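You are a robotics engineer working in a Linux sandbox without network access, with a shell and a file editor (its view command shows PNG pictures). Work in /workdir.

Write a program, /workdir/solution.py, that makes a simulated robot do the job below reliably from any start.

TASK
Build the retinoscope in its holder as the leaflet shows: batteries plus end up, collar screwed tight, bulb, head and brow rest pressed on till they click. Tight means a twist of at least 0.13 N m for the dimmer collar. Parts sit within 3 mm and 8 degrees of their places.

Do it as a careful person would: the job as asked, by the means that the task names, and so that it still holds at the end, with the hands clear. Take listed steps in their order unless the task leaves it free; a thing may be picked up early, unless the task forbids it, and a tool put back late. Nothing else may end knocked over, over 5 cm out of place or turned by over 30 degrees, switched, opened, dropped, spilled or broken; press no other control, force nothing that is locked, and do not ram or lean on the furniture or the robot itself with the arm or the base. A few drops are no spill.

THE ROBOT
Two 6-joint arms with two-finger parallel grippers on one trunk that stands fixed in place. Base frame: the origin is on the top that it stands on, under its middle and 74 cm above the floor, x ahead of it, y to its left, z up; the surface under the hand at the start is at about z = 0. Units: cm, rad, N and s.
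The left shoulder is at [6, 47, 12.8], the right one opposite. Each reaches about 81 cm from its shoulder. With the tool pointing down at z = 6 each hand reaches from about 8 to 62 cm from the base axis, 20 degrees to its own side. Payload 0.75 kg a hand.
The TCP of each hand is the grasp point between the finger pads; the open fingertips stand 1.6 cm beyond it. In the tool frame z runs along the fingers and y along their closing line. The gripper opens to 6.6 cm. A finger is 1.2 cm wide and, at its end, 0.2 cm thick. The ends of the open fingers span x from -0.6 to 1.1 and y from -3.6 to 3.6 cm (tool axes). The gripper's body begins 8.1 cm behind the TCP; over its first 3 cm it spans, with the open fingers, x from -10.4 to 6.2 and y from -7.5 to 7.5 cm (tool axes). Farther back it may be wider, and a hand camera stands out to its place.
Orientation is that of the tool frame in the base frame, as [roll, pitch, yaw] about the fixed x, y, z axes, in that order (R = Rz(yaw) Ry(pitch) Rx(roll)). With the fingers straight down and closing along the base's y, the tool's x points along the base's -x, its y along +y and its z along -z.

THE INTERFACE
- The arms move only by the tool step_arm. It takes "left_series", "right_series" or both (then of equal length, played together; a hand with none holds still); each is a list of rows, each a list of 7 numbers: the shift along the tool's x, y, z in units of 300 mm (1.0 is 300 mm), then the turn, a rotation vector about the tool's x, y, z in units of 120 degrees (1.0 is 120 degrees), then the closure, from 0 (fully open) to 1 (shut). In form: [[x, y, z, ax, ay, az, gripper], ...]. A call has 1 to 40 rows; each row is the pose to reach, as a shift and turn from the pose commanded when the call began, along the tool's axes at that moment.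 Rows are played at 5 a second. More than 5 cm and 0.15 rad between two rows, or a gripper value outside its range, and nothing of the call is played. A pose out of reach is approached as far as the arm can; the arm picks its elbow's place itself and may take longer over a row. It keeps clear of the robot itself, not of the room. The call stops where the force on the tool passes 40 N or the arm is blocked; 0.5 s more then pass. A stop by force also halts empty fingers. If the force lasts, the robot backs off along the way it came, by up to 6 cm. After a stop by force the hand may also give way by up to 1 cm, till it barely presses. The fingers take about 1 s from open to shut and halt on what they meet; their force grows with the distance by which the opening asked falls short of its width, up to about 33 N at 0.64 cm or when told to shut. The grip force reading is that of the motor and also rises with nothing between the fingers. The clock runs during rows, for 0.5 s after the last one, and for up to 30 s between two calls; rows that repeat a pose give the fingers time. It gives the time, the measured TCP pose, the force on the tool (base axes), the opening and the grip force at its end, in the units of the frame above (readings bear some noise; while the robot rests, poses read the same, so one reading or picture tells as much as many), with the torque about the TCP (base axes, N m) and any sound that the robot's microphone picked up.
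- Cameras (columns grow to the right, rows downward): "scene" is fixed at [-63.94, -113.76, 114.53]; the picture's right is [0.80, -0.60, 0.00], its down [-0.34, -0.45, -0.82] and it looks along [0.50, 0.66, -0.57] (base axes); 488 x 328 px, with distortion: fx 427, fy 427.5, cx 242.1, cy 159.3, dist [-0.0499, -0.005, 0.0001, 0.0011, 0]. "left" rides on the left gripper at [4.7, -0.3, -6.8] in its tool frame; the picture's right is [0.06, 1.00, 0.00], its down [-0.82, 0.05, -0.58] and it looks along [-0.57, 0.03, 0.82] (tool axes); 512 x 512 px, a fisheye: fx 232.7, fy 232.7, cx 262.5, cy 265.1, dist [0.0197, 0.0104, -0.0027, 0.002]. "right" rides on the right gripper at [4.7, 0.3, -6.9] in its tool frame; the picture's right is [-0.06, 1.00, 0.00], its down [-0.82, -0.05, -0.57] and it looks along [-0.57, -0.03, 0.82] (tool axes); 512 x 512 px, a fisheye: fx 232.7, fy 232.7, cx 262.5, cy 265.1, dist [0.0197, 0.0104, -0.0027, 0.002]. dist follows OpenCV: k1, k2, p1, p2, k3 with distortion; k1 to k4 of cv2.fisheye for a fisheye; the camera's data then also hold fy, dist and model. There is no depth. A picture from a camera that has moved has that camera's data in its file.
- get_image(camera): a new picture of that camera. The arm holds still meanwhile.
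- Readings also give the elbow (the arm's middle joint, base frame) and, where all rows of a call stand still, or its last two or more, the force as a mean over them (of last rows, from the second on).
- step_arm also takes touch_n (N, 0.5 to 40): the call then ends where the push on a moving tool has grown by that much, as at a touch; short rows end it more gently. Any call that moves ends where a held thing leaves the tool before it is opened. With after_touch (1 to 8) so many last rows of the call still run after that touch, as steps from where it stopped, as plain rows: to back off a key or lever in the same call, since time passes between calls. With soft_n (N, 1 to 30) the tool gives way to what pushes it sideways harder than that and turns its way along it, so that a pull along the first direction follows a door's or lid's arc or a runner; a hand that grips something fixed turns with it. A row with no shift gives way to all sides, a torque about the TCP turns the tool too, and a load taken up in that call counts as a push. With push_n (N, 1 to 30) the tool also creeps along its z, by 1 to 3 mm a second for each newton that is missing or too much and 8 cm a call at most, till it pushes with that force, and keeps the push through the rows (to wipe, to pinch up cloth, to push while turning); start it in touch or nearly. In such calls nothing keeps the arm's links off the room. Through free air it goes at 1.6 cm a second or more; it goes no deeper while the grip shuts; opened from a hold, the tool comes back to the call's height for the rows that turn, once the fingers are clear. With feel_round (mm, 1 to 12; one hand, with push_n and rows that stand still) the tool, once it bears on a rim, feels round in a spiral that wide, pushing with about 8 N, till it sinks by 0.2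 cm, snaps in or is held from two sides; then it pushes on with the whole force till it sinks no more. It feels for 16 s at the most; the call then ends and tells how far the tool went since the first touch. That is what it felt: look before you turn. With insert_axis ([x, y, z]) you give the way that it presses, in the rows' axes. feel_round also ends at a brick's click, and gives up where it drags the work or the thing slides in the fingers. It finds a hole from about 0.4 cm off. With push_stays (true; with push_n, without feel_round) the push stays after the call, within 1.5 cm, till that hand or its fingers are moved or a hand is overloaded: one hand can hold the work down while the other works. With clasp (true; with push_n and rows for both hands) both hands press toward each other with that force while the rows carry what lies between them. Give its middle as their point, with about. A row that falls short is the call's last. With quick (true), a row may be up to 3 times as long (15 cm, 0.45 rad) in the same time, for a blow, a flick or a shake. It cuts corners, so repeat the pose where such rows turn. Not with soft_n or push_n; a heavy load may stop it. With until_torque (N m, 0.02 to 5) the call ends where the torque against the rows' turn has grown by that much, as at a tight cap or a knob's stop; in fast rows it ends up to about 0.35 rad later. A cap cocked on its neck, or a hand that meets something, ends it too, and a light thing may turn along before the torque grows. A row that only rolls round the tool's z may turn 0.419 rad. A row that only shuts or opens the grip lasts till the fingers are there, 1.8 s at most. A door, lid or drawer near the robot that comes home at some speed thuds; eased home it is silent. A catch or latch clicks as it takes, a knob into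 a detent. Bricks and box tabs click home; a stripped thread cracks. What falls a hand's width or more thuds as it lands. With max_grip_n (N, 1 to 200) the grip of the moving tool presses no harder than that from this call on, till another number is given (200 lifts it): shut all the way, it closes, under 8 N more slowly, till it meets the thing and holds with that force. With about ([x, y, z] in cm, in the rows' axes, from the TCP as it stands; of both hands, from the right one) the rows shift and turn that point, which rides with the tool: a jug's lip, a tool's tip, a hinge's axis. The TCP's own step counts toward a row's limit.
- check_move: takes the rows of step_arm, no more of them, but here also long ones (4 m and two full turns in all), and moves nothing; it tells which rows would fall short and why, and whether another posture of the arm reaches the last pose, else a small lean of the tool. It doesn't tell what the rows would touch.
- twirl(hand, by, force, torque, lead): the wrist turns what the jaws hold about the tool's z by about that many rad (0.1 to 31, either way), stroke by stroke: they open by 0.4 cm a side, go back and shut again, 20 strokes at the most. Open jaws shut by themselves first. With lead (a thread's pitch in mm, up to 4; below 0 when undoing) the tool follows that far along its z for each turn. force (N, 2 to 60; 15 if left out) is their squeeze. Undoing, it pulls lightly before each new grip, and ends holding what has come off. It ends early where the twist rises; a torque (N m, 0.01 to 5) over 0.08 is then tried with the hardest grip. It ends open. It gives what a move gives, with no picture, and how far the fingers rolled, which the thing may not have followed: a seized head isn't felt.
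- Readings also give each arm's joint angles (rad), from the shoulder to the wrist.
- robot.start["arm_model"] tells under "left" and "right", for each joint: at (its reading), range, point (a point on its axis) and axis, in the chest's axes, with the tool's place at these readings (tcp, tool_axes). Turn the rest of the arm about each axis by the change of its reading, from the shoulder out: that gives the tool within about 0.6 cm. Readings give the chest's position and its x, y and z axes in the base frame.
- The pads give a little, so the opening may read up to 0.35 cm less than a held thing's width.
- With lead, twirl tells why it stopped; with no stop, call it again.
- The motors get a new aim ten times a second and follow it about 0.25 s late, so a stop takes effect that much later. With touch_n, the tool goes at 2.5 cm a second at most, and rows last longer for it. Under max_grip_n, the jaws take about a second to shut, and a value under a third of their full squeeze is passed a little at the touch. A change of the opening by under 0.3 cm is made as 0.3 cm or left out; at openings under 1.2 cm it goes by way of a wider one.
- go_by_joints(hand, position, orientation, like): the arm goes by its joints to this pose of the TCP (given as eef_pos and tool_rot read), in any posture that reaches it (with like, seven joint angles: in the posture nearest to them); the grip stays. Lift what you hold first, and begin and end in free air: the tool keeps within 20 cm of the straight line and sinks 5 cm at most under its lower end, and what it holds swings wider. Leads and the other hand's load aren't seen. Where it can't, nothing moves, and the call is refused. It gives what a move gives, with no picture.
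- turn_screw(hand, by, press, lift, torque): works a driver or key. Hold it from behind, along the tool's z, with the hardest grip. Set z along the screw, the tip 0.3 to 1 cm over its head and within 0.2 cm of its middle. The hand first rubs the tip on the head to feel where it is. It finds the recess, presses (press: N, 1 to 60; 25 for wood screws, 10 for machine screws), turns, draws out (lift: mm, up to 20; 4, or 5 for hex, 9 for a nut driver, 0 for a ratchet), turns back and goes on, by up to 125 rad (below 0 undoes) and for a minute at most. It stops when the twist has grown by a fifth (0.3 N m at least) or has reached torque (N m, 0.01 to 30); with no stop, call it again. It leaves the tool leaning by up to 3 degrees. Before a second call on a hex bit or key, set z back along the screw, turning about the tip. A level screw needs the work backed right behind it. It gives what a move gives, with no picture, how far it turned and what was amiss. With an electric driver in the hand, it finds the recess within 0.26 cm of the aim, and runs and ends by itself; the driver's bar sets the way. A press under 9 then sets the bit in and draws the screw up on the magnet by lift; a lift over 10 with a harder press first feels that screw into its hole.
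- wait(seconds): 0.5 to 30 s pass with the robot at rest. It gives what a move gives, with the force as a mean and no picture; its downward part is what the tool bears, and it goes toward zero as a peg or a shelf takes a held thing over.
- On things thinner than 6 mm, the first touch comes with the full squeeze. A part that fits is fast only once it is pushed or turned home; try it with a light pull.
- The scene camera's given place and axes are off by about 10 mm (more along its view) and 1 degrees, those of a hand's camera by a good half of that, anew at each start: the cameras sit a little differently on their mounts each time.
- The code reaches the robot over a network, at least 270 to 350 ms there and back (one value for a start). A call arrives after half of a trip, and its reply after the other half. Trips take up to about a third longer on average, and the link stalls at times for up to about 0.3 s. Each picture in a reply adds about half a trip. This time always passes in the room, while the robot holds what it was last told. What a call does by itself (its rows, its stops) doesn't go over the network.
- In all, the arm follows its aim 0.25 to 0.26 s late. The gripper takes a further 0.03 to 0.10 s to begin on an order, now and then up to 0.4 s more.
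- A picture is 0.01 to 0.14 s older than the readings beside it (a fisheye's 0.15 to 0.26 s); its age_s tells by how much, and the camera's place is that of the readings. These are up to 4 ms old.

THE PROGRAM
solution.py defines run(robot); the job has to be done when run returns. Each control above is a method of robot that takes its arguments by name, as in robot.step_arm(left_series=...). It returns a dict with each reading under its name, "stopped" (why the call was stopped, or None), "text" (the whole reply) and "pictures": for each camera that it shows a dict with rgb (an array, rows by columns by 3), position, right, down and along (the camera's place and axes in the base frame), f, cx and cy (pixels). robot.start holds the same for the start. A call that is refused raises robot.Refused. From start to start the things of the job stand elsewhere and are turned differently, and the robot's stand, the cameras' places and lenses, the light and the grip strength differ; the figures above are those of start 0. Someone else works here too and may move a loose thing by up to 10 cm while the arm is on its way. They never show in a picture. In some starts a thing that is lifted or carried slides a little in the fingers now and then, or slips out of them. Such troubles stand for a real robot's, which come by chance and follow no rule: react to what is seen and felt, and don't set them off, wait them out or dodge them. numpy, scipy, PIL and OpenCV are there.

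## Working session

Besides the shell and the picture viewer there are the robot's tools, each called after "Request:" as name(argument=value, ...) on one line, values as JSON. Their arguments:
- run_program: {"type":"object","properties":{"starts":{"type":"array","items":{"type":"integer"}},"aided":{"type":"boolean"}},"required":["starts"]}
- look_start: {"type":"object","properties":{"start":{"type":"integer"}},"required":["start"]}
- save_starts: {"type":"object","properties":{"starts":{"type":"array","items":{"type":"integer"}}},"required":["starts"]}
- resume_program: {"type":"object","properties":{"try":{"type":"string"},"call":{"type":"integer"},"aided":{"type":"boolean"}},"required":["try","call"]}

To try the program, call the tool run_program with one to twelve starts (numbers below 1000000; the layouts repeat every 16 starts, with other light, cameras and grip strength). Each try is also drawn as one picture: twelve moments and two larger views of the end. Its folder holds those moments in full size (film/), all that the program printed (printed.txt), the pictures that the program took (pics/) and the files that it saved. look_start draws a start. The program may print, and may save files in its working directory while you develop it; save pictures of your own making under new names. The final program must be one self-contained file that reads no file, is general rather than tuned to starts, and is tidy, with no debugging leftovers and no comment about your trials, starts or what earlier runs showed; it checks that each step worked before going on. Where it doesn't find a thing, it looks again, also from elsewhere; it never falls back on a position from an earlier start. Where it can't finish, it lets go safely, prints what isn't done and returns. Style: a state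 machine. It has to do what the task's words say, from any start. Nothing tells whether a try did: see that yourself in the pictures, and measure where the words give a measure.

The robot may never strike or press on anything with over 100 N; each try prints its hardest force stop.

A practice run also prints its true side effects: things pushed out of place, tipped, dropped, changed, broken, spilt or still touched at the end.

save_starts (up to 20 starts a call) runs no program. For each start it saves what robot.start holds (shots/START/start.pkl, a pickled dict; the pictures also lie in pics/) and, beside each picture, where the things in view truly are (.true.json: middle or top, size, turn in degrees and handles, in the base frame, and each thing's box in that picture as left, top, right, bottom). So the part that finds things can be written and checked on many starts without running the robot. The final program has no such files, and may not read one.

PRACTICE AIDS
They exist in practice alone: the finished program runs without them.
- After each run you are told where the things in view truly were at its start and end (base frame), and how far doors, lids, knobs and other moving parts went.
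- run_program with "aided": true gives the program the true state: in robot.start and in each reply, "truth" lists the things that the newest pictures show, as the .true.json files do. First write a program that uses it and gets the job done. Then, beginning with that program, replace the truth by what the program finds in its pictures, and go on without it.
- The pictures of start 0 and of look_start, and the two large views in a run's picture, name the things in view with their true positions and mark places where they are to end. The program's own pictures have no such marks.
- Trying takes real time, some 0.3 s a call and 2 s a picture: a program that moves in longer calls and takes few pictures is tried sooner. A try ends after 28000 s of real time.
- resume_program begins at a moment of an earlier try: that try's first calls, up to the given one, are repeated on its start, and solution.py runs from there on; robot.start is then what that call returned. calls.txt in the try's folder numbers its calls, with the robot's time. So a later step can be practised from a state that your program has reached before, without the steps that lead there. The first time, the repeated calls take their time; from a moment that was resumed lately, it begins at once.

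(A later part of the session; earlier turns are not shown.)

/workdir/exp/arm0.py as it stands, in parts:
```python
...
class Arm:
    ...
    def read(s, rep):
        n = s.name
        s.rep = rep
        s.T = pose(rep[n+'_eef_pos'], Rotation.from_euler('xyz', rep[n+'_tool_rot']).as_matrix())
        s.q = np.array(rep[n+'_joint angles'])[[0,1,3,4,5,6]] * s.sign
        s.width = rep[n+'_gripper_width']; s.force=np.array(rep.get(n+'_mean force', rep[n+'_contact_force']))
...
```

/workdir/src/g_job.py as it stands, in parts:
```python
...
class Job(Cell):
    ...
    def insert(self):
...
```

```bash
cd /workdir && wc -l src/*.py exp/lab4.py solution.py && ls dev runs | head -150
```

```text
    87 src/a_head.py
   220 src/b_shapes.py
   274 src/c_sight.py
   353 src/ca_find.py
   214 src/d_hand.py
   211 src/e_plan.py
   300 src/f_cell.py
   458 src/g_job.py
   106 exp/lab4.py
  2122 solution.py
  4345 total
dev:
cal.py
common.py
cover.py
crop.py
ed.py
ev.py
fake.py
ff.sh
lay.py
layouts.py
mkcases.py
mklay.py
par.sh
shape.py
show.py
t1.py
t10.py
t2.py
t3.py
t4.py
t5.py
t6.py
t7.py
t8.py
t9.py
tb.py
tc.py
td.py
tf.py
th.py
tha.py
ti.py
tk.py
tl.py
tle.py
tm.py
tp.py
tpall.sh
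tq.py
tr.sh
twb.py
two.sh
view.py
yaws.py
zm.py
zoom.py

runs:
002_start1
003_start3
004_start3
005_start0
005_start1
005_start11
005_start12
005_start13
005_start2
005_start4
005_start5
005_start6
005_start7
005_start8
005_start9
006_start8
007_start3
007_start4
007_start5
007_start6
008_start3
009_start10
009_start14
009_start15
009_start3
010_start3
011_start3
012_start3
013_start3
014_start3
015_start3
016_start3
017_start3
017_start4
018_start2
019_start3
019_start4
020_start14
020_start2
020_start3
020_start6
021_start16
021_start17
022_start2
022_start3
022_start4
022_start5
022_start6
022_start7
022_start8
023_start10
023_start11
023_start12
023_start13
023_start14
023_start15
023_start9
024_start10
024_start2
024_start3
024_start6
025_start10
025_start2
025_start3
025_start6
026_start0
026_start14
026_start2
026_start3
026_start5
026_start6
027_start0
027_start14
027_start2
027_start3
027_start5
027_start6
```

```bash
cd /workdir && cat src/g_job.py
```

```text
# ---------------------------------------------------------------- the job

ORDER = ('handle', 'battery', 'battery', 'collar', 'bulb', 'sleeve', 'head', 'brow rest')
# The height of a part's foot above the table: where it is let go, where it meets the rim, and where it is free.
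SEATS = {'handle': (1.2, 3.4, 3.4), 'battery': (9.8, 12.0, 12.0), 'collar': (11.4, 12.0, 12.0), 'bulb': (13.1, 14.1, 14.1),
         'sleeve': (12.5, 14.1, 16.3), 'head': (14.2, 15.5, 16.3), 'brow rest': (20.4, 21.0, 21.0)}
# For a part that clicks: the height on it and the opening at which fingertips press it.
CLICKS = {'bulb': (2.4, 0.0), 'head': (6.8, 1.7), 'brow rest': (1.8, 1.7)}
TWISTS = (0, 17, -17, 30)   # degrees by which the handle's foot is turned for one try after the other
COLLAR_TIGHT, BATTERY_TOP = 11.1, 11.7
TIGHT = 0.25            # N m as read, which leaves well over 0.13 N m beyond the wrist's friction
FINGERTIP = np.array([0.36, 0, 1.6])
PATIENCE = 14           # setbacks with one part before the job is given up


class Job(Cell):
    """The state machine: each state does its work, checks it, and returns the next state."""

    def __init__(self, robot):
        super().__init__(robot)
        self.todo, self.unsure = list(ORDER), []
        self.part = self.leg = self.goal = None
        self.begin()

    @property
    def kind(self):
        return self.todo[0]

    @property
    def hand(self):
        return self.leg.hand

    @property
    def clicked(self):
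        return sum(hand.clicks for hand in self.hands) > 0

    def work(self):
        state = self.search
        while state and self.setbacks < PATIENCE:
            try:
                state = state()
            except (Trouble, self.robot.Refused) as trouble:
                state = self.setback(trouble, self.recover)

    def setback(self, why, state):
        print(f'{self.kind}: {why}')
        self.setbacks += 1
        return state

    # States that find and fetch a part.

    def search(self):
        views = self.survey(stray=min(self.surveys, 1.5))
        self.surveys += 1
        self.find_parts(views, self.todo)
        if any(b.kind == self.kind for b in self.loose):
            self.mounted = False
            return self.locate
        return self.setback('not seen on the table', self.check if self.mounted else self.search)

    def locate(self):
        candidates = [b for b in self.loose if b.kind == self.kind]
        if not candidates:
            return self.search
        self.part = candidates[self.setbacks // 3 % len(candidates)] if self.part not in candidates or self.setbacks > 2 else self.part
        before = self.part.centre
        views = self.inspect(self.part)
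        if views is None:
            return self.setback('not where it was', self.search)
        if self.surveys < 2 and self.missing(views, [b for b in self.loose if b is not self.part]):
            return self.setback('another part has been moved', self.search)
        return self.locate if np.linalg.norm(self.part.centre - before) > 4 and self.part.share < 0.3 else self.pick

    def pick(self):
        part = self.part
        self.leg = self.choose_leg()
        hand, leg = self.hand, self.leg
        self.travel(hand, part.T @ leg.grasp @ pose([0, 0, -HOVER]))
        hand.grip(leg.width + leg.play)
        before = part.T
        view = self.look(hand)
        if self.refit(part, view) < 0.12 or gap(before, part.T)[0] > 1:
            part.T = before
            return self.setback('not where it was', self.check if self.mounted else self.locate)
        if self.surveys < 2 and self.missing([view], [b for b in self.loose if b is not part]):
            return self.setback('another part has been moved', self.search)
        T = part.T @ leg.grasp
        hand.approach(T @ pose([0, 0, -0.8]), -T[:3, 2], [0, 0, 1.0], min(0.12, leg.play / 8))
        if hand.glide(T)['stopped'] or gap(hand.T, T)[0] > 0.6:
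            raise Trouble('the fingers did not get round it')
        hand.grip(0, rest=5)
        hand.load, hand.hold = part, self.pinched(inv(hand.T) @ part.T)
        self.hold_on()
        self.mounted = False
        lift = SEATS[self.kind][2] + 1.5 - part.T[2, 3] if part.T[2, 3] > 9 else 0
        hand.move(shifted(hand.T, 2.2 * EZ), 0.6, rest=0)
        hand.move(shifted(hand.T, max(2.0, lift - 2.2) * EZ), 1.2)
        return self.carry

    def carry(self):
        hand, part = self.hand, self.part
        for arrived in (False, True, True):
            self.hold_on()
            view = self.look_at_stack(hand) if arrived else self.look(hand)
            if share_of(part, [view]) < 0.06:
                raise Trouble('not seen between the fingers')
            distance, twist = min(gap(inv(self.leg.grasp), T) for T in twins(part.kind, hand.hold, 72, self.leg.final))
            if distance > 0.35 or twist > 7:
                self.leg = self.choose_leg()
            elif arrived:
                break
            height = SEATS[self.kind][2] - SEATS[self.kind][0] + 2.0 if self.leg.final else 3.0
            self.travel(hand, shifted(self.leg.goal, height * EZ) @ self.leg.grasp)
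        return self.insert if self.leg.final else self.set_down

    def set_down(self):
        hand, part = self.hand, self.part
        goal = self.as_held(self.leg.goal)
        hand.approach(shifted(goal, 0.5 * EZ) @ inv(hand.hold), EZ, hand.hold[:3, 3], 0.3)
        hand.glide(shifted(goal, -0.15 * EZ) @ inv(hand.hold), 0.15)
        self.release()
        part.T = goal
        return self.locate

    # States that put it in its place.

    def insert(self):
        hand, part = self.hand, self.part
        home, rim, free = SEATS[self.kind]
        deep = rim - min(0.8, 0.45 * (rim - home))
        self.goal = self.aimed(TWISTS[self.tries % len(TWISTS)] if self.kind == 'handle' else 0)

        def at_height(z, aside=0 * EZ):
            return shifted(self.goal, (z - home) * EZ + aside) @ inv(hand.hold)

        hand.approach(at_height(free + 0.5), EZ, hand.hold[:3, 3], 0.1)
        self.hold_on()
        self.mounted = True
        if free > rim:
            hand.glide(at_height(rim + 0.4), 0.3)
        hand.glide(at_height(rim - 0.7), 0.15)
        for k, radius in enumerate((0, 0, 0.1, 0.1, 0.15, 0.2) + (0.15, 0.25) * (self.kind != 'handle')):
            if self.height() < deep - 0.1 or not self.holds(hand):
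                break
            aside = radius * about(EZ, 137 * (k + self.tries)) @ EX
            hand.wiggle(at_height(rim, aside), hand.hold[:3, 3], 4 if self.kind == 'brow rest' else 9)
        self.lower(home, deep)
        if self.kind == 'handle':
            entered = self.height() < home + 0.8 and angle(part.axis, EZ) < 9
        else:
            entered = self.clicked or self.height() < deep
        if not entered:
            return self.withdraw
        self.goal = shifted(part.T, (home - self.height()) * EZ)
        if self.kind == 'bulb':
            self.push_home(hand, hand.hold[:3, 3], 24)
        self.release()
        return self.check

    def withdraw(self):
        hand = self.hand
        hand.relax()
        hand.move(shifted(hand.T, (SEATS[self.kind][2] + 2 - self.height()) * EZ), 0.7)
        self.hold_on()
        self.mounted, self.tries = False, self.tries + 1
        return self.carry if self.tries % len(TWISTS) else self.setback('it does not go in', self.recover)

    def check(self):
        """See where the part has ended up on the instrument."""
        part, (home, rim, _) = self.part, SEATS[self.kind]
        self.loose += [part] * (part not in self.loose)
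        part.T = self.goal
        views = self.look_round(part)
        if self.kind == 'battery' and not self.sticks_out(part, views):
            return self.count_batteries(views)
        if self.find_mounted(part, views) < 0.14:
            return self.setback('not seen on the instrument', self.search)
        aside = np.linalg.norm(part.T[:2, 3] - self.holder.T[:2, 3])
        if self.kind == 'battery' or self.height() > home + 0.55 * (rim - home) or angle(part.axis, EZ) > 9 or aside > 0.7:
            return self.setback('not in its place', self.pick)
        if self.kind in CLICKS and not self.clicked:
            if self.presses < 4:
                return self.press
            self.unsure.append(self.kind)
        return self.screw if self.kind == 'collar' else self.advance

    def count_batteries(self, views):
        self.loose.remove(self.part)
        if self.battery_shows(views):
            self.todo = [kind for kind in self.todo if kind != 'battery']
        elif self.todo[1] == 'battery':
            self.todo.pop(0)
        else:
            return self.setback('the handle is not full', self.search)
        return self.begin()

    def screw(self):
        collar = self.part
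        hand, R = self.from_above(collar.T[:3, 3] + 1.2 * EZ, range(0, 360, 10), leans=(0,), roll=-1.7)
        self.travel(hand, pose(collar.T[:3, 3] + 7 * EZ, R))
        hand.grip(5.2)
        self.look_at_stack(hand, collar)
        T, tight = pose(collar.T[:3, 3] + 1.1 * EZ, R), False
        for stroke in range(12):
            if stroke == 0 or gap(hand.T, T)[0] > 0.25:
                hand.approach(T, EZ, np.zeros(3), 0.1)
            hand.grip(0, 8, rest=5)
            if abs(hand.width - 3.65) > 0.4:
                raise Trouble('the fingers missed the collar')
            tight = hand.roll(3.4, 0.15, until_torque=0.07)['stopped'] and self.wring(hand)
            hand.grip(5.2, rest=3)
            if tight:
                break
            hand.roll(hand.joints(T)[5] - hand.q[5], 0.4)
        hand.move(shifted(hand.T, 6 * EZ))
        if not tight:
            return self.setback('it does not get tight', self.pick)
        return self.advance

    def press(self):
        part, (height, opening) = self.part, CLICKS[self.kind]
        headings = heading_of(part.T[:3, 1]) + np.arange(0, 360, 180 if part.kind in FOLDS else 15)
        hand, R = self.from_above(carry(part.T, height * EZ) + 1.6 * EZ, headings, leans=(0, 8, -8, 16, -16, 25, -25))
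        tip = FINGERTIP - 0.53 * EX * np.sign(np.round(R[2, 0], 2))

        def over(gap_left):
            return pose(carry(part.T, height * EZ) + gap_left * EZ - R @ tip, R)

        self.travel(hand, over(4.5))
        hand.grip(opening or 1.6)
        self.look_at_stack(hand, part)
        hand.approach(over(0.45), EZ, tip)
        if not opening:
            hand.glide(over(0.2), 0.15)
            hand.grip(0, 8, rest=4)
        hand.glide(over(-0.3), 0.15)
        self.push_home(hand, tip, 36, shove=self.presses > 0)
        self.presses += 1
        hand.relax()
        hand.grip(1.7)
        hand.move(shifted(hand.T, 4.5 * EZ), 0.8)
        return self.check if self.clicked else self.setback('no click', self.check)

    def advance(self):
        home = COLLAR_TIGHT if self.kind == 'collar' else SEATS[self.kind][0]
        self.part.T = shifted(self.part.T, (home - self.height()) * EZ)
        self.loose.remove(self.part)
        self.stack.append(self.part)
        self.todo.pop(0)
        return self.begin()

    def begin(self):
        self.setbacks = self.surveys = self.tries = self.presses = 0
        self.mounted = False    # whether the part was last known to be on the instrument
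        for hand in self.hands:
            hand.clicks = 0
        return self.locate if self.todo else None

    def recover(self):
        """Get the hands free: lay down what is still held, let go and draw back."""
        for hand in self.hands:
            hand.relax()
            if hand.load and self.holds(hand):
                hand.move(shifted(hand.T, 3 * EZ), 0.8)
                leg = self.find_leg(direct=False)
                if leg and self.holds(hand):
                    self.leg, self.mounted = leg, False
                    self.travel(hand, shifted(leg.goal, 3 * EZ) @ leg.grasp)
                    return self.set_down
            if hand.T[2, 3] < 12 or hand.load or hand.closure > 0:
                hand.load = None
                hand.grip(min(hand.width + 1.2, OPEN), rest=3)
                hand.move(shifted(hand.T, 5 * EZ), 0.8)
        return self.check if self.mounted else self.search

    def leave(self):
        """Let go, take the hands away, and tell what is not done."""
        for hand in self.hands:
            try:
                if hand.load:
                    self.release()
                self.travel(hand, PARKS[hand.name])
                hand.grip(OPEN)
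            except (Trouble, self.robot.Refused) as trouble:
                print(trouble)
        undone = self.todo + [f'the click of the {kind}' for kind in self.unsure]
        print('Not done: ' + ', '.join(undone) if undone else 'The retinoscope is built.')

    # What the states share.

    def find_leg(self, direct):
        home, _, free = SEATS[self.kind]
        facing = self.stack[-1] if self.kind == 'brow rest' else self.holder
        goal = pose([*self.holder.T[:2, 3], home], about(EZ, heading_of(facing.T[:3, 0])))
        return plan(self.hands, self.part, twins(self.kind, goal), free - home, self.without(self.part), direct)

    def choose_leg(self):
        """The next leg; the handle goes to its seat only from standing, when its six sides show well."""
        held = any(hand.load for hand in self.hands)
        leg = self.find_leg(self.kind != 'handle' or (self.leg.final if held else self.part.axis[2] > 0.98))
        if leg is None:
            raise Trouble('no way to take it')
        if self.kind == 'sleeve' and leg.goal[2, 2] < -0.9:
            self.part.T, leg.goal, leg.grasp = self.part.T @ UPENDED, leg.goal @ UPENDED, UPENDED @ leg.grasp
            leg.hand.hold = inv(leg.hand.T) @ self.part.T
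        return leg

    def pinched(self, hold):
        """The part's pose in the tool, once the pads have centred it and turned it square to them."""
        part = self.part
        if part.kind in ('head', 'brow rest'):
            normal = max((sign * hold[:3, k] for sign in (1, -1) for k in (0, 1)), key=lambda n: n[1])
            R = swing(normal, EY)
        else:
            R = swing(hold[:3, 2], hold[:3, 2] * [1, 0, 1])
        hold = turned(hold, R, FINGERTIP / 2)
        return shifted(hold, -EY * carry(hold, part.middle)[1])

    def holds(self, hand):
        return -0.5 < hand.width - self.leg.width < 0.35

    def hold_on(self):
        if not self.holds(self.hand):
            raise Trouble('not held as it should be')

    def as_held(self, goal):
        """The goal, turned about its axis so that the hand comes to it as planned."""
        if self.kind in ('head', 'brow rest'):
            return goal
        tool = (goal @ self.leg.grasp)[:3, :3]
        return min(twins(self.kind, goal, 360, self.leg.final), key=lambda T: abs(T[:3, :3] @ self.hand.hold[:3, :3].T - tool).sum())

    def aimed(self, twist):
        """The goal on the axis of the instrument as last seen."""
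        goal = self.as_held(self.leg.goal)
        R = about(EZ, twist) @ goal[:3, :3]
        if self.kind == 'brow rest':
            R = about(EZ, wrap(heading_of(self.stack[-1].T[:3, 0]) - heading_of(R[:, 0]), 180)) @ R
        return self.aimed_at(R)

    def aimed_at(self, R):
        if not self.stack:
            return pose([*self.holder.T[:2, 3], SEATS['handle'][0]], R)
        return pose(carry(self.stack[0].T, (SEATS[self.kind][0] - SEATS['handle'][0]) * EZ), R)

    def height(self):
        """How high the part's foot is, measured from the handle's foot once that is in its seat."""
        return self.part.T[2, 3] - (self.stack[0].T[2, 3] - SEATS['handle'][0] if self.stack else 0)

    def lower(self, home, deep):
        """Once the held part has entered, lower it to its seat with the head's lens to the front; end with a look at it."""
        hand, part = self.hand, self.part
        for turn_number in range(3):
            sink = self.height() - home + 0.2 if home + 0.3 + 0.3 * turn_number < self.height() < deep else 0
            skew = wrap(heading_of(self.goal[:3, 0]) - heading_of(part.T[:3, 0])) * (self.kind == 'head' and self.height() < deep)
            if sink or abs(skew) > 1.5:
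                hand.glide(turned(shifted(hand.T, -sink * EZ), about(EZ, skew), part.T[:3, 3]), 0.25)
            elif turn_number:
                break
            self.hold_on()
            self.look_at_stack(hand, lean=1.5)

    def upright_stack(self, parts, lean):
        """Stand the parts on the holder's axis; tells the belief that they may lean a little as one."""
        rise = self.part.T[2, 3] - self.height()
        for part in parts:
            part.T = pose([*self.holder.T[:2, 3], part.T[2, 3] - rise], swing(part.axis, EZ) @ part.T[:3, :3])
        return [loose(parts, (0.02, 0.02, 0.12), (lean, lean, 1), parts[0].T[:3, 3])] if parts else []

    def look_at_stack(self, hand, top=None, lean=0.6):
        """Look at the instrument; top is a part that sits on it."""
        parts = self.stack + [top] * bool(top)
        return self.look(hand, parts[::-1], self.upright_stack(parts, lean))

    def find_mounted(self, part, views):
        """Fit the part to the views, at or above its goal; tells the share of its edges that show."""
        scene, tries, (home, _, free) = self.scene, [], SEATS[part.kind]
        beliefs = self.upright_stack(self.stack, 0.6)
        if beliefs:
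            fit(views, self.stack, scene, beliefs)
        goal = self.aimed_at(swing(self.goal[:3, 2], EZ) @ self.goal[:3, :3])
        for rise in np.arange(-1.8 * (part.kind == 'battery'), free - home + 1, 0.3):
            part.T = shifted(goal, rise * EZ)
            tries.append((sum(promise(view, part, scene, 4) for view in views), part.T))
        part.T = max(tries, key=lambda t: t[0])[1]
        return support(fit(views, [part], scene, [loose([part], 0.25, (4, 4, 0.3))], (8, 4, 2)))[1]

    def sticks_out(self, battery, views):
        """Whether a battery's colours show above the handle."""
        others = self.without(battery)
        poses = np.array([pose([*self.holder.T[:2, 3], z]) for z in np.arange(7.8, 12.1, 0.4)])
        gains, pixels = Search('battery', [Evidence(view, others) for view in views], others).scores(poses)
        self.fills = gains / (pixels + 50)
        return self.fills.max() > 0.25

    def battery_shows(self, views):
        """Whether a battery's bright top fills the handle's mouth."""
        points = layer(np.vstack([circle(r) for r in (0.4, 0.6, 0.8)]) + self.holder.T[:2, 3], BATTERY_TOP)
        self.light = [np.percentile(view.sample(view.rgb, view.project(points)[None]).mean(-1), 30) for view in views]
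        return min(self.light) > 95

    def from_above(self, point, headings, leans, roll=None):
        """The hand and the axes of its tool that come down on the point with most ease."""
        options = []
        for hand, heading, lean in itertools.product(self.hands, headings, leans):
            T = pose(point, tool_axes(heading, lean))
            cost = hand.strain(T) + hand.strain(shifted(T, 5 * EZ)) + abs(lean) / 6
            options.append((cost + (0 if roll is None else 3 * abs(hand.solve(T)[5] - roll)), hand, T))
        for cost, hand, T in sorted(options, key=lambda option: option[0]):
            if np.isfinite(cost) and self.free(hand, shifted(T, 6 * EZ), 1.5):
                return hand, T[:3, :3]
        raise Trouble('no hand reaches it from above')

    def wring(self, hand):
        """Turn on with the hardest grip, in small steps; tells whether the twist got to be tight."""
        hand.grip(0, rest=5)
        twists = [0]
        for _ in range(30):
            hand.roll(0.02, 0.02)
            twists.append(hand.torque[2])
            if np.mean(twists[-2:]) > TIGHT:
                return True
        return False

    def push_home(self, hand, point, most, shove=False):
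        """Push that point of the tool down the holder's axis, ever harder, till it clicks or slides; then ease off."""
        R, height = hand.T[:3, :3], carry(hand.T, point)[2]
        for _ in range(16):
            now = carry(hand.T, point)
            if self.clicked or now[2] < height - 0.8:
                break
            T = turned(hand.T, turn(0.6 * turn_vector(R @ hand.T[:3, :3].T)), now)
            T = shifted(T, 0.6 * (self.holder.T[:3, 3] - now) * [1, 1, 0])
            if hand.force[2] > most:
                if shove:
                    hand.bear(T, point, 18, rows=2)
                break
            if hand.bear(T, point, 4)['stopped']:
                break
        hand.relax(0.5)

    def release(self):
        """Open, and rise till the fingertips are above the part."""
        hand, part = self.hand, self.part
        hand.relax(0.5 if self.clicked else 1)
        hand.load = None
        hand.grip(hand.width + self.leg.play + 0.2, rest=3)
        rise = carry(part.T, part.corners)[:, 2].max() - carry(hand.T, FINGERTIP)[2] + 2.0
        hand.move(shifted(hand.T, 1.5 * EZ), 0.7, rest=0)
        hand.move(shifted(hand.T, max(rise - 1.5, 2.5) * EZ), 1.5)


def run(robot):
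    job = Job(robot)
    job.work()
    job.leave()
```

```bash
cd /workdir && export OMP_NUM_THREADS=1 OPENBLAS_NUM_THREADS=1 && python3 - <<'E'
import sys
sys.path.insert(0,'dev')
s=open('src/g_job.py').read()
s=s.replace("np.arange(7.8, 12.1, 0.4)","np.arange(8.2, 12.1, 0.4)").replace("return self.fills.max() > 0.25","return self.fills.max() > 0.35")
open('src/g_job.py','w').write(s)
E
cat dev/ff.sh; cat exp/lab4.py; time bash dev/ff.sh "7" "1"
```

```text
#!/bin/bash
export OMP_NUM_THREADS=1 OPENBLAS_NUM_THREADS=1
(timeout 570 python3 -u dev/fake.py $1 > tmp/f1.txt 2>&1 & timeout 570 python3 -u dev/fake.py $2 > tmp/f2.txt 2>&1; wait)
for f in tmp/f1.txt tmp/f2.txt; do grep -E "^==|SETBACK|FAULT|END|done|built" $f | sed -E 's/^== ([a-z_]*) ([a-z]{2}).*/\1.\2/; s/ *FAULT/F/; s/!! SETBACK [a-z ]*:/!!/' | tr '\n' ' ' | cut -c1-2000; echo; grep -A30 Traceback $f | tail -7 | cut -c1-200; done

import pickle, time, traceback
np.set_printoptions(linewidth=200, suppress=True, precision=2)
NAMES={'handle':'pe handle','battery':'battery','sleeve':'sleeve','collar':'collar','bulb':'bulb','head':'head','brow rest':'brow'}
def V(a,n=2): return '['+' '.join('%.*f'%(n,x) for x in a)+']'
def said(r):
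    t=r['text'].split('truth')[0]
    t=' | '.join(l for l in t.split('\n') if l and not l.startswith(('left_','right_','chest','clock','left joints','right joints','stops so')))
    return t.replace('; the commanded pose is now the measured one','').replace(' tool went since the first touch',' went').replace('stopped in row','stop').replace('it sank and bears again, or is held from two sides','sank')
class Spy:
    def __init__(s,robot): s.r=robot; s.start=robot.start; s.Refused=robot.Refused; s.truth={}; s.pics=[]; s.tell(robot.start); s.clock=0; s.last=None; s.prev=None; s.n=0
    def tell(s,r):
        T=r.get('truth') or []
        for n in {o['name'] for o in T}: s.truth[n]=[o for o in T if o['name']==n]
    def __getattr__(s,n):
        def f(**k):
            try: r=getattr(s.r,n)(**k)
            except s.Refused as e:
                print('REFUSED',e,[np.array(v[:2]).round(3) for a,v in k.items() if a.endswith('series')],s.prev,''.join(traceback.format_stack()[-6:-1])); raise
            s.tell(r); s.clock=r.get('clock',s.clock); s.n+=1
            if n=='get_image': s.last=r.get('truth')
            else:
                s.prev={a:b for a,b in r.items() if a.startswith(('left_','right_'))}
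                if said(r): print('      ~%.0f'%s.clock,{a:b for a,b in k.items() if not a.endswith('series') and a!='insert_axis'} or '',said(r)[:200])
            return r
        return f
    def versus(s,b):
        O=[o for o in s.last or [] if NAMES.get(b.kind,b.kind) in o['name']]; me='%s %s y%d t%.0f'%(b.kind,V(b.centre,1),heading_of(b.T[:3,0]),angle(b.axis,EZ))
        if not O: return me
        o=min(O,key=lambda o:np.linalg.norm(b.centre-o['centre'])); return me+' /y%d t%d err %s'%(o['yaw'],o['tilt'],V(b.centre-o['centre']-s.gauge))
    gauge=0
def legtext(l):
    P=l.part.T@l.grasp; Q=l.goal@l.grasp; f=lambda T:'%d/%d'%(heading_of(cross(T[:3,1],EZ)),np.degrees(np.arctan2(-T[2,0],-T[2,2])))
    return '%s %s->%s w%.1f c%.1f %s'%(l.hand.name[0],f(P),f(Q),l.width,l.cost,'final' if l.final else 'stage t%d %s'%(angle(l.goal[:3,2],EZ),V(l.goal[:2,3],0)))+' tight'*(l.play<1)
class Lab(Job):
    tag=''
    def shoot(s,h):
        v=super().shoot(h)
        v.rec=dict(v.picture,tag=s.tag,hand=h.name,tool=h.reading.copy(),q=h.q.copy(),width=h.width,truth=s.robot.last,force=h.force,mount=h.mount,T=v.T.copy(),scene=[(b.kind,b.T.copy()) for b in s.scene],clock=s.robot.clock,flaws=h.flaws.copy(),load=s.scene.index(h.load) if h.load in s.scene else None)
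        v.rec['before']=(v.rec['T'],v.rec['scene']); s.robot.pics.append(v.rec); s.views=getattr(s,'views',[])[-1:]+[v]
        return v
    def keep(s,views):
        for v in views: v.rec['T']=v.T.copy(); v.rec['mount']=v.hand.mount; v.rec['scene']=[(b.kind,b.T.copy()) for b in s.scene]; v.rec['target']=s.scene.index(s.part) if s.part in s.scene else None
    def look(s,h,bodies=(),*a,**k):
        shown=[h.load]*bool(h.load)+list(bodies); before=[b.T.copy() for b in shown]; t0=h.T
        v=super().look(h,bodies,*a,**k); s.keep([v])
        print('  #%d %s arm %.2f/%.1f marks'%(len(s.robot.pics)-1,h.name[0],*gap(t0,h.T)),V([share_of(b,[v]) for b in s.marks]),'w%.2f'%h.width)
        for b,T in list(zip(shown,before))[:2]: print('     mv %.2f/%.1f'%(np.linalg.norm(b.centre-carry(T,b.middle)),gap(T,b.T)[1]),'sup %d %.2f'%support([g for g in v.edges if g.body is b]),s.robot.versus(b))
        return v
    def look_at_stack(s,*a,**k):
        v=super().look_at_stack(*a,**k); print('     height %.2f rise %.2f'%(s.height(),s.part.T[2,3]-s.height())); return v
    def find_marks(s,W):
        try: super().find_marks(W)
        finally: s.keep(W)
        o=s.robot.truth.get('handle holder')
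        if o: s.robot.gauge=s.holder.centre-o[0]['centre']
        print('  marks',*[V(b.centre,1)+' y%d'%heading_of(b.T[:3,0]) for b in s.marks],'gauge',s.robot.gauge)
    def find_parts(s,W,kinds):
        super().find_parts(W,kinds); s.keep(W); print('  parts',*['%s %s t%d %.2f |'%(b.kind,V(b.centre,1),angle(b.axis,EZ),b.share) for b in s.loose])
    def inspect(s,part):
        r=super().inspect(part); s.keep(s.views); print('  found %.2f %.2f'%(part.share,part.fill) if r else '  not found',s.robot.versus(part)); return r
    def refit(s,part,v):
        T=part.T; r=super().refit(part,v); s.keep([v]); print('     refit %.2f/%.1f'%gap(T,part.T),'%.2f'%r,s.robot.versus(part)); return r
    def route(s,h,q):
        t=time.time(); p=super().route(h,q); t=time.time()-t
        if t>2.5: print('  route %.0fs n%d'%(t,len(p)),V(s.rooms(h,p)[1].min(1),1))
        return p
    def missing(s,W,parts):
        r=super().missing(W,parts); low=[b for b in parts if b.seen[1]<0.2 and b.seen[0]>0.5 or b in r]
        if low: print('  weak',*['%s %d %.2f%s'%(b.kind,*b.seen,' GONE'*(b in r)) for b in low])
        return r
    def choose_leg(s):
        l=super().choose_leg(); print('  leg',legtext(l)); return l
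    def find_mounted(s,part,W):
        r=super().find_mounted(part,W); s.keep(W); print('  mounted %.2f z%.2f aside %.2f'%(r,s.height(),np.linalg.norm(part.T[:2,3]-s.holder.T[:2,3])),s.robot.versus(part)); return r
    def battery_shows(s,W):
        r=super().battery_shows(W); print('  battery light',V(s.light,0),r); return r
    def sticks_out(s,b,W):
        r=super().sticks_out(b,W); print('  sticks out %.2f'%s.fills.max()); return r
    def setback(s,why,state):
        print('!! SETBACK',end=' '); return super().setback(why,state)
def state(name):
    def f(s):
        s.tag=name+' '+s.kind; print('== %s t%.0f call %d'%(s.tag,s.robot.clock,s.robot.n)); return getattr(Job,name)(s)
    setattr(Lab,name,f)
for n in 'search locate pick carry set_down insert withdraw check screw press recover'.split(): state(n)
def traced(name,text):
    base=getattr(Hand,name)
    def f(h,*a,**k):
        r=base(h,*a,**k); t=text(h,*a,**k)
        if t: print('    ',name,t)
        return r
    setattr(Hand,name,f)
base_approach,base_glide=Hand.approach,Hand.glide
def off(h,T,p): return '%s %.1f'%(V(carry(h.T,p)-carry(T,p)),gap(h.T,T)[1])
traced('approach',lambda h,T,back,point,*a:off(h,T,point))
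traced('glide',lambda h,T,step=0.25,**k:'' if 'rest' in k else off(h,T,np.zeros(3))+' F'+V(h.force,0))
traced('wiggle',lambda h,T,point,deg:V((carry(h.T,point)-carry(T,point)*[1,1,0]))+' F%.0f w%.2f'%(h.force[2],h.width))
traced('bear',lambda h,T,point,force,**k:V(carry(h.T,point))+' F'+V(h.force,0)+' M'+V(h.torque)+' w%.2f'%h.width)
traced('roll',lambda h,by,step,**k:'%.2f %s q%.2f M%.2f w%.2f'%(by,V(h.T[:3,3]),h.q[5],h.torque[2],h.width) if by>0 else '')
def run(robot):
    s=Lab(Spy(robot))
    try: s.work(); s.leave(); print('END t%.0f'%s.robot.clock)
    except Exception as e: print('CRASH',traceback.format_exc()[-1500:])
    finally:
        pickle.dump(s.robot.pics,open('pics.pkl','wb')); print(' '*3000)
search.ha locate.ha pick.ha carry.ha set_down.ha locate.ha pick.ha carry.ha insert.ha check.ha locate.ba pick.ba carry.ba insert.ba check.ba locate.ba pick.ba carry.ba insert.ba check.ba locate.co pick.co carry.co insert.co check.co screw.co locate.bu pick.bu carry.bu insert.bu check.bu locate.sl pick.sl carry.sl insert.sl check.sl locate.he pick.he carry.he insert.he check.he press.he check.he locate.br pick.br carry.br set_down.br locate.br pick.br carry.br insert.br check.br press.br check.br The retinoscope is built. END [] 

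search.ha locate.ha pick.ha carry.ha insert.ha check.ha locate.ba pick.ba carry.ba insert.ba check.ba locate.ba pick.ba carry.ba insert.ba check.ba locate.co pick.co carry.co insert.co check.co screw.co locate.bu pick.bu carry.bu set_down.bu locate.bu pick.bu carry.bu insert.bu check.bu locate.sl pick.sl carry.sl insert.sl check.sl locate.he pick.he carry.he insert.he check.he press.he check.he locate.br pick.br carry.br insert.br check.br press.br check.br The retinoscope is built. END [] 

real	1m10.020s
user	2m0.847s
sys	0m1.559s
```

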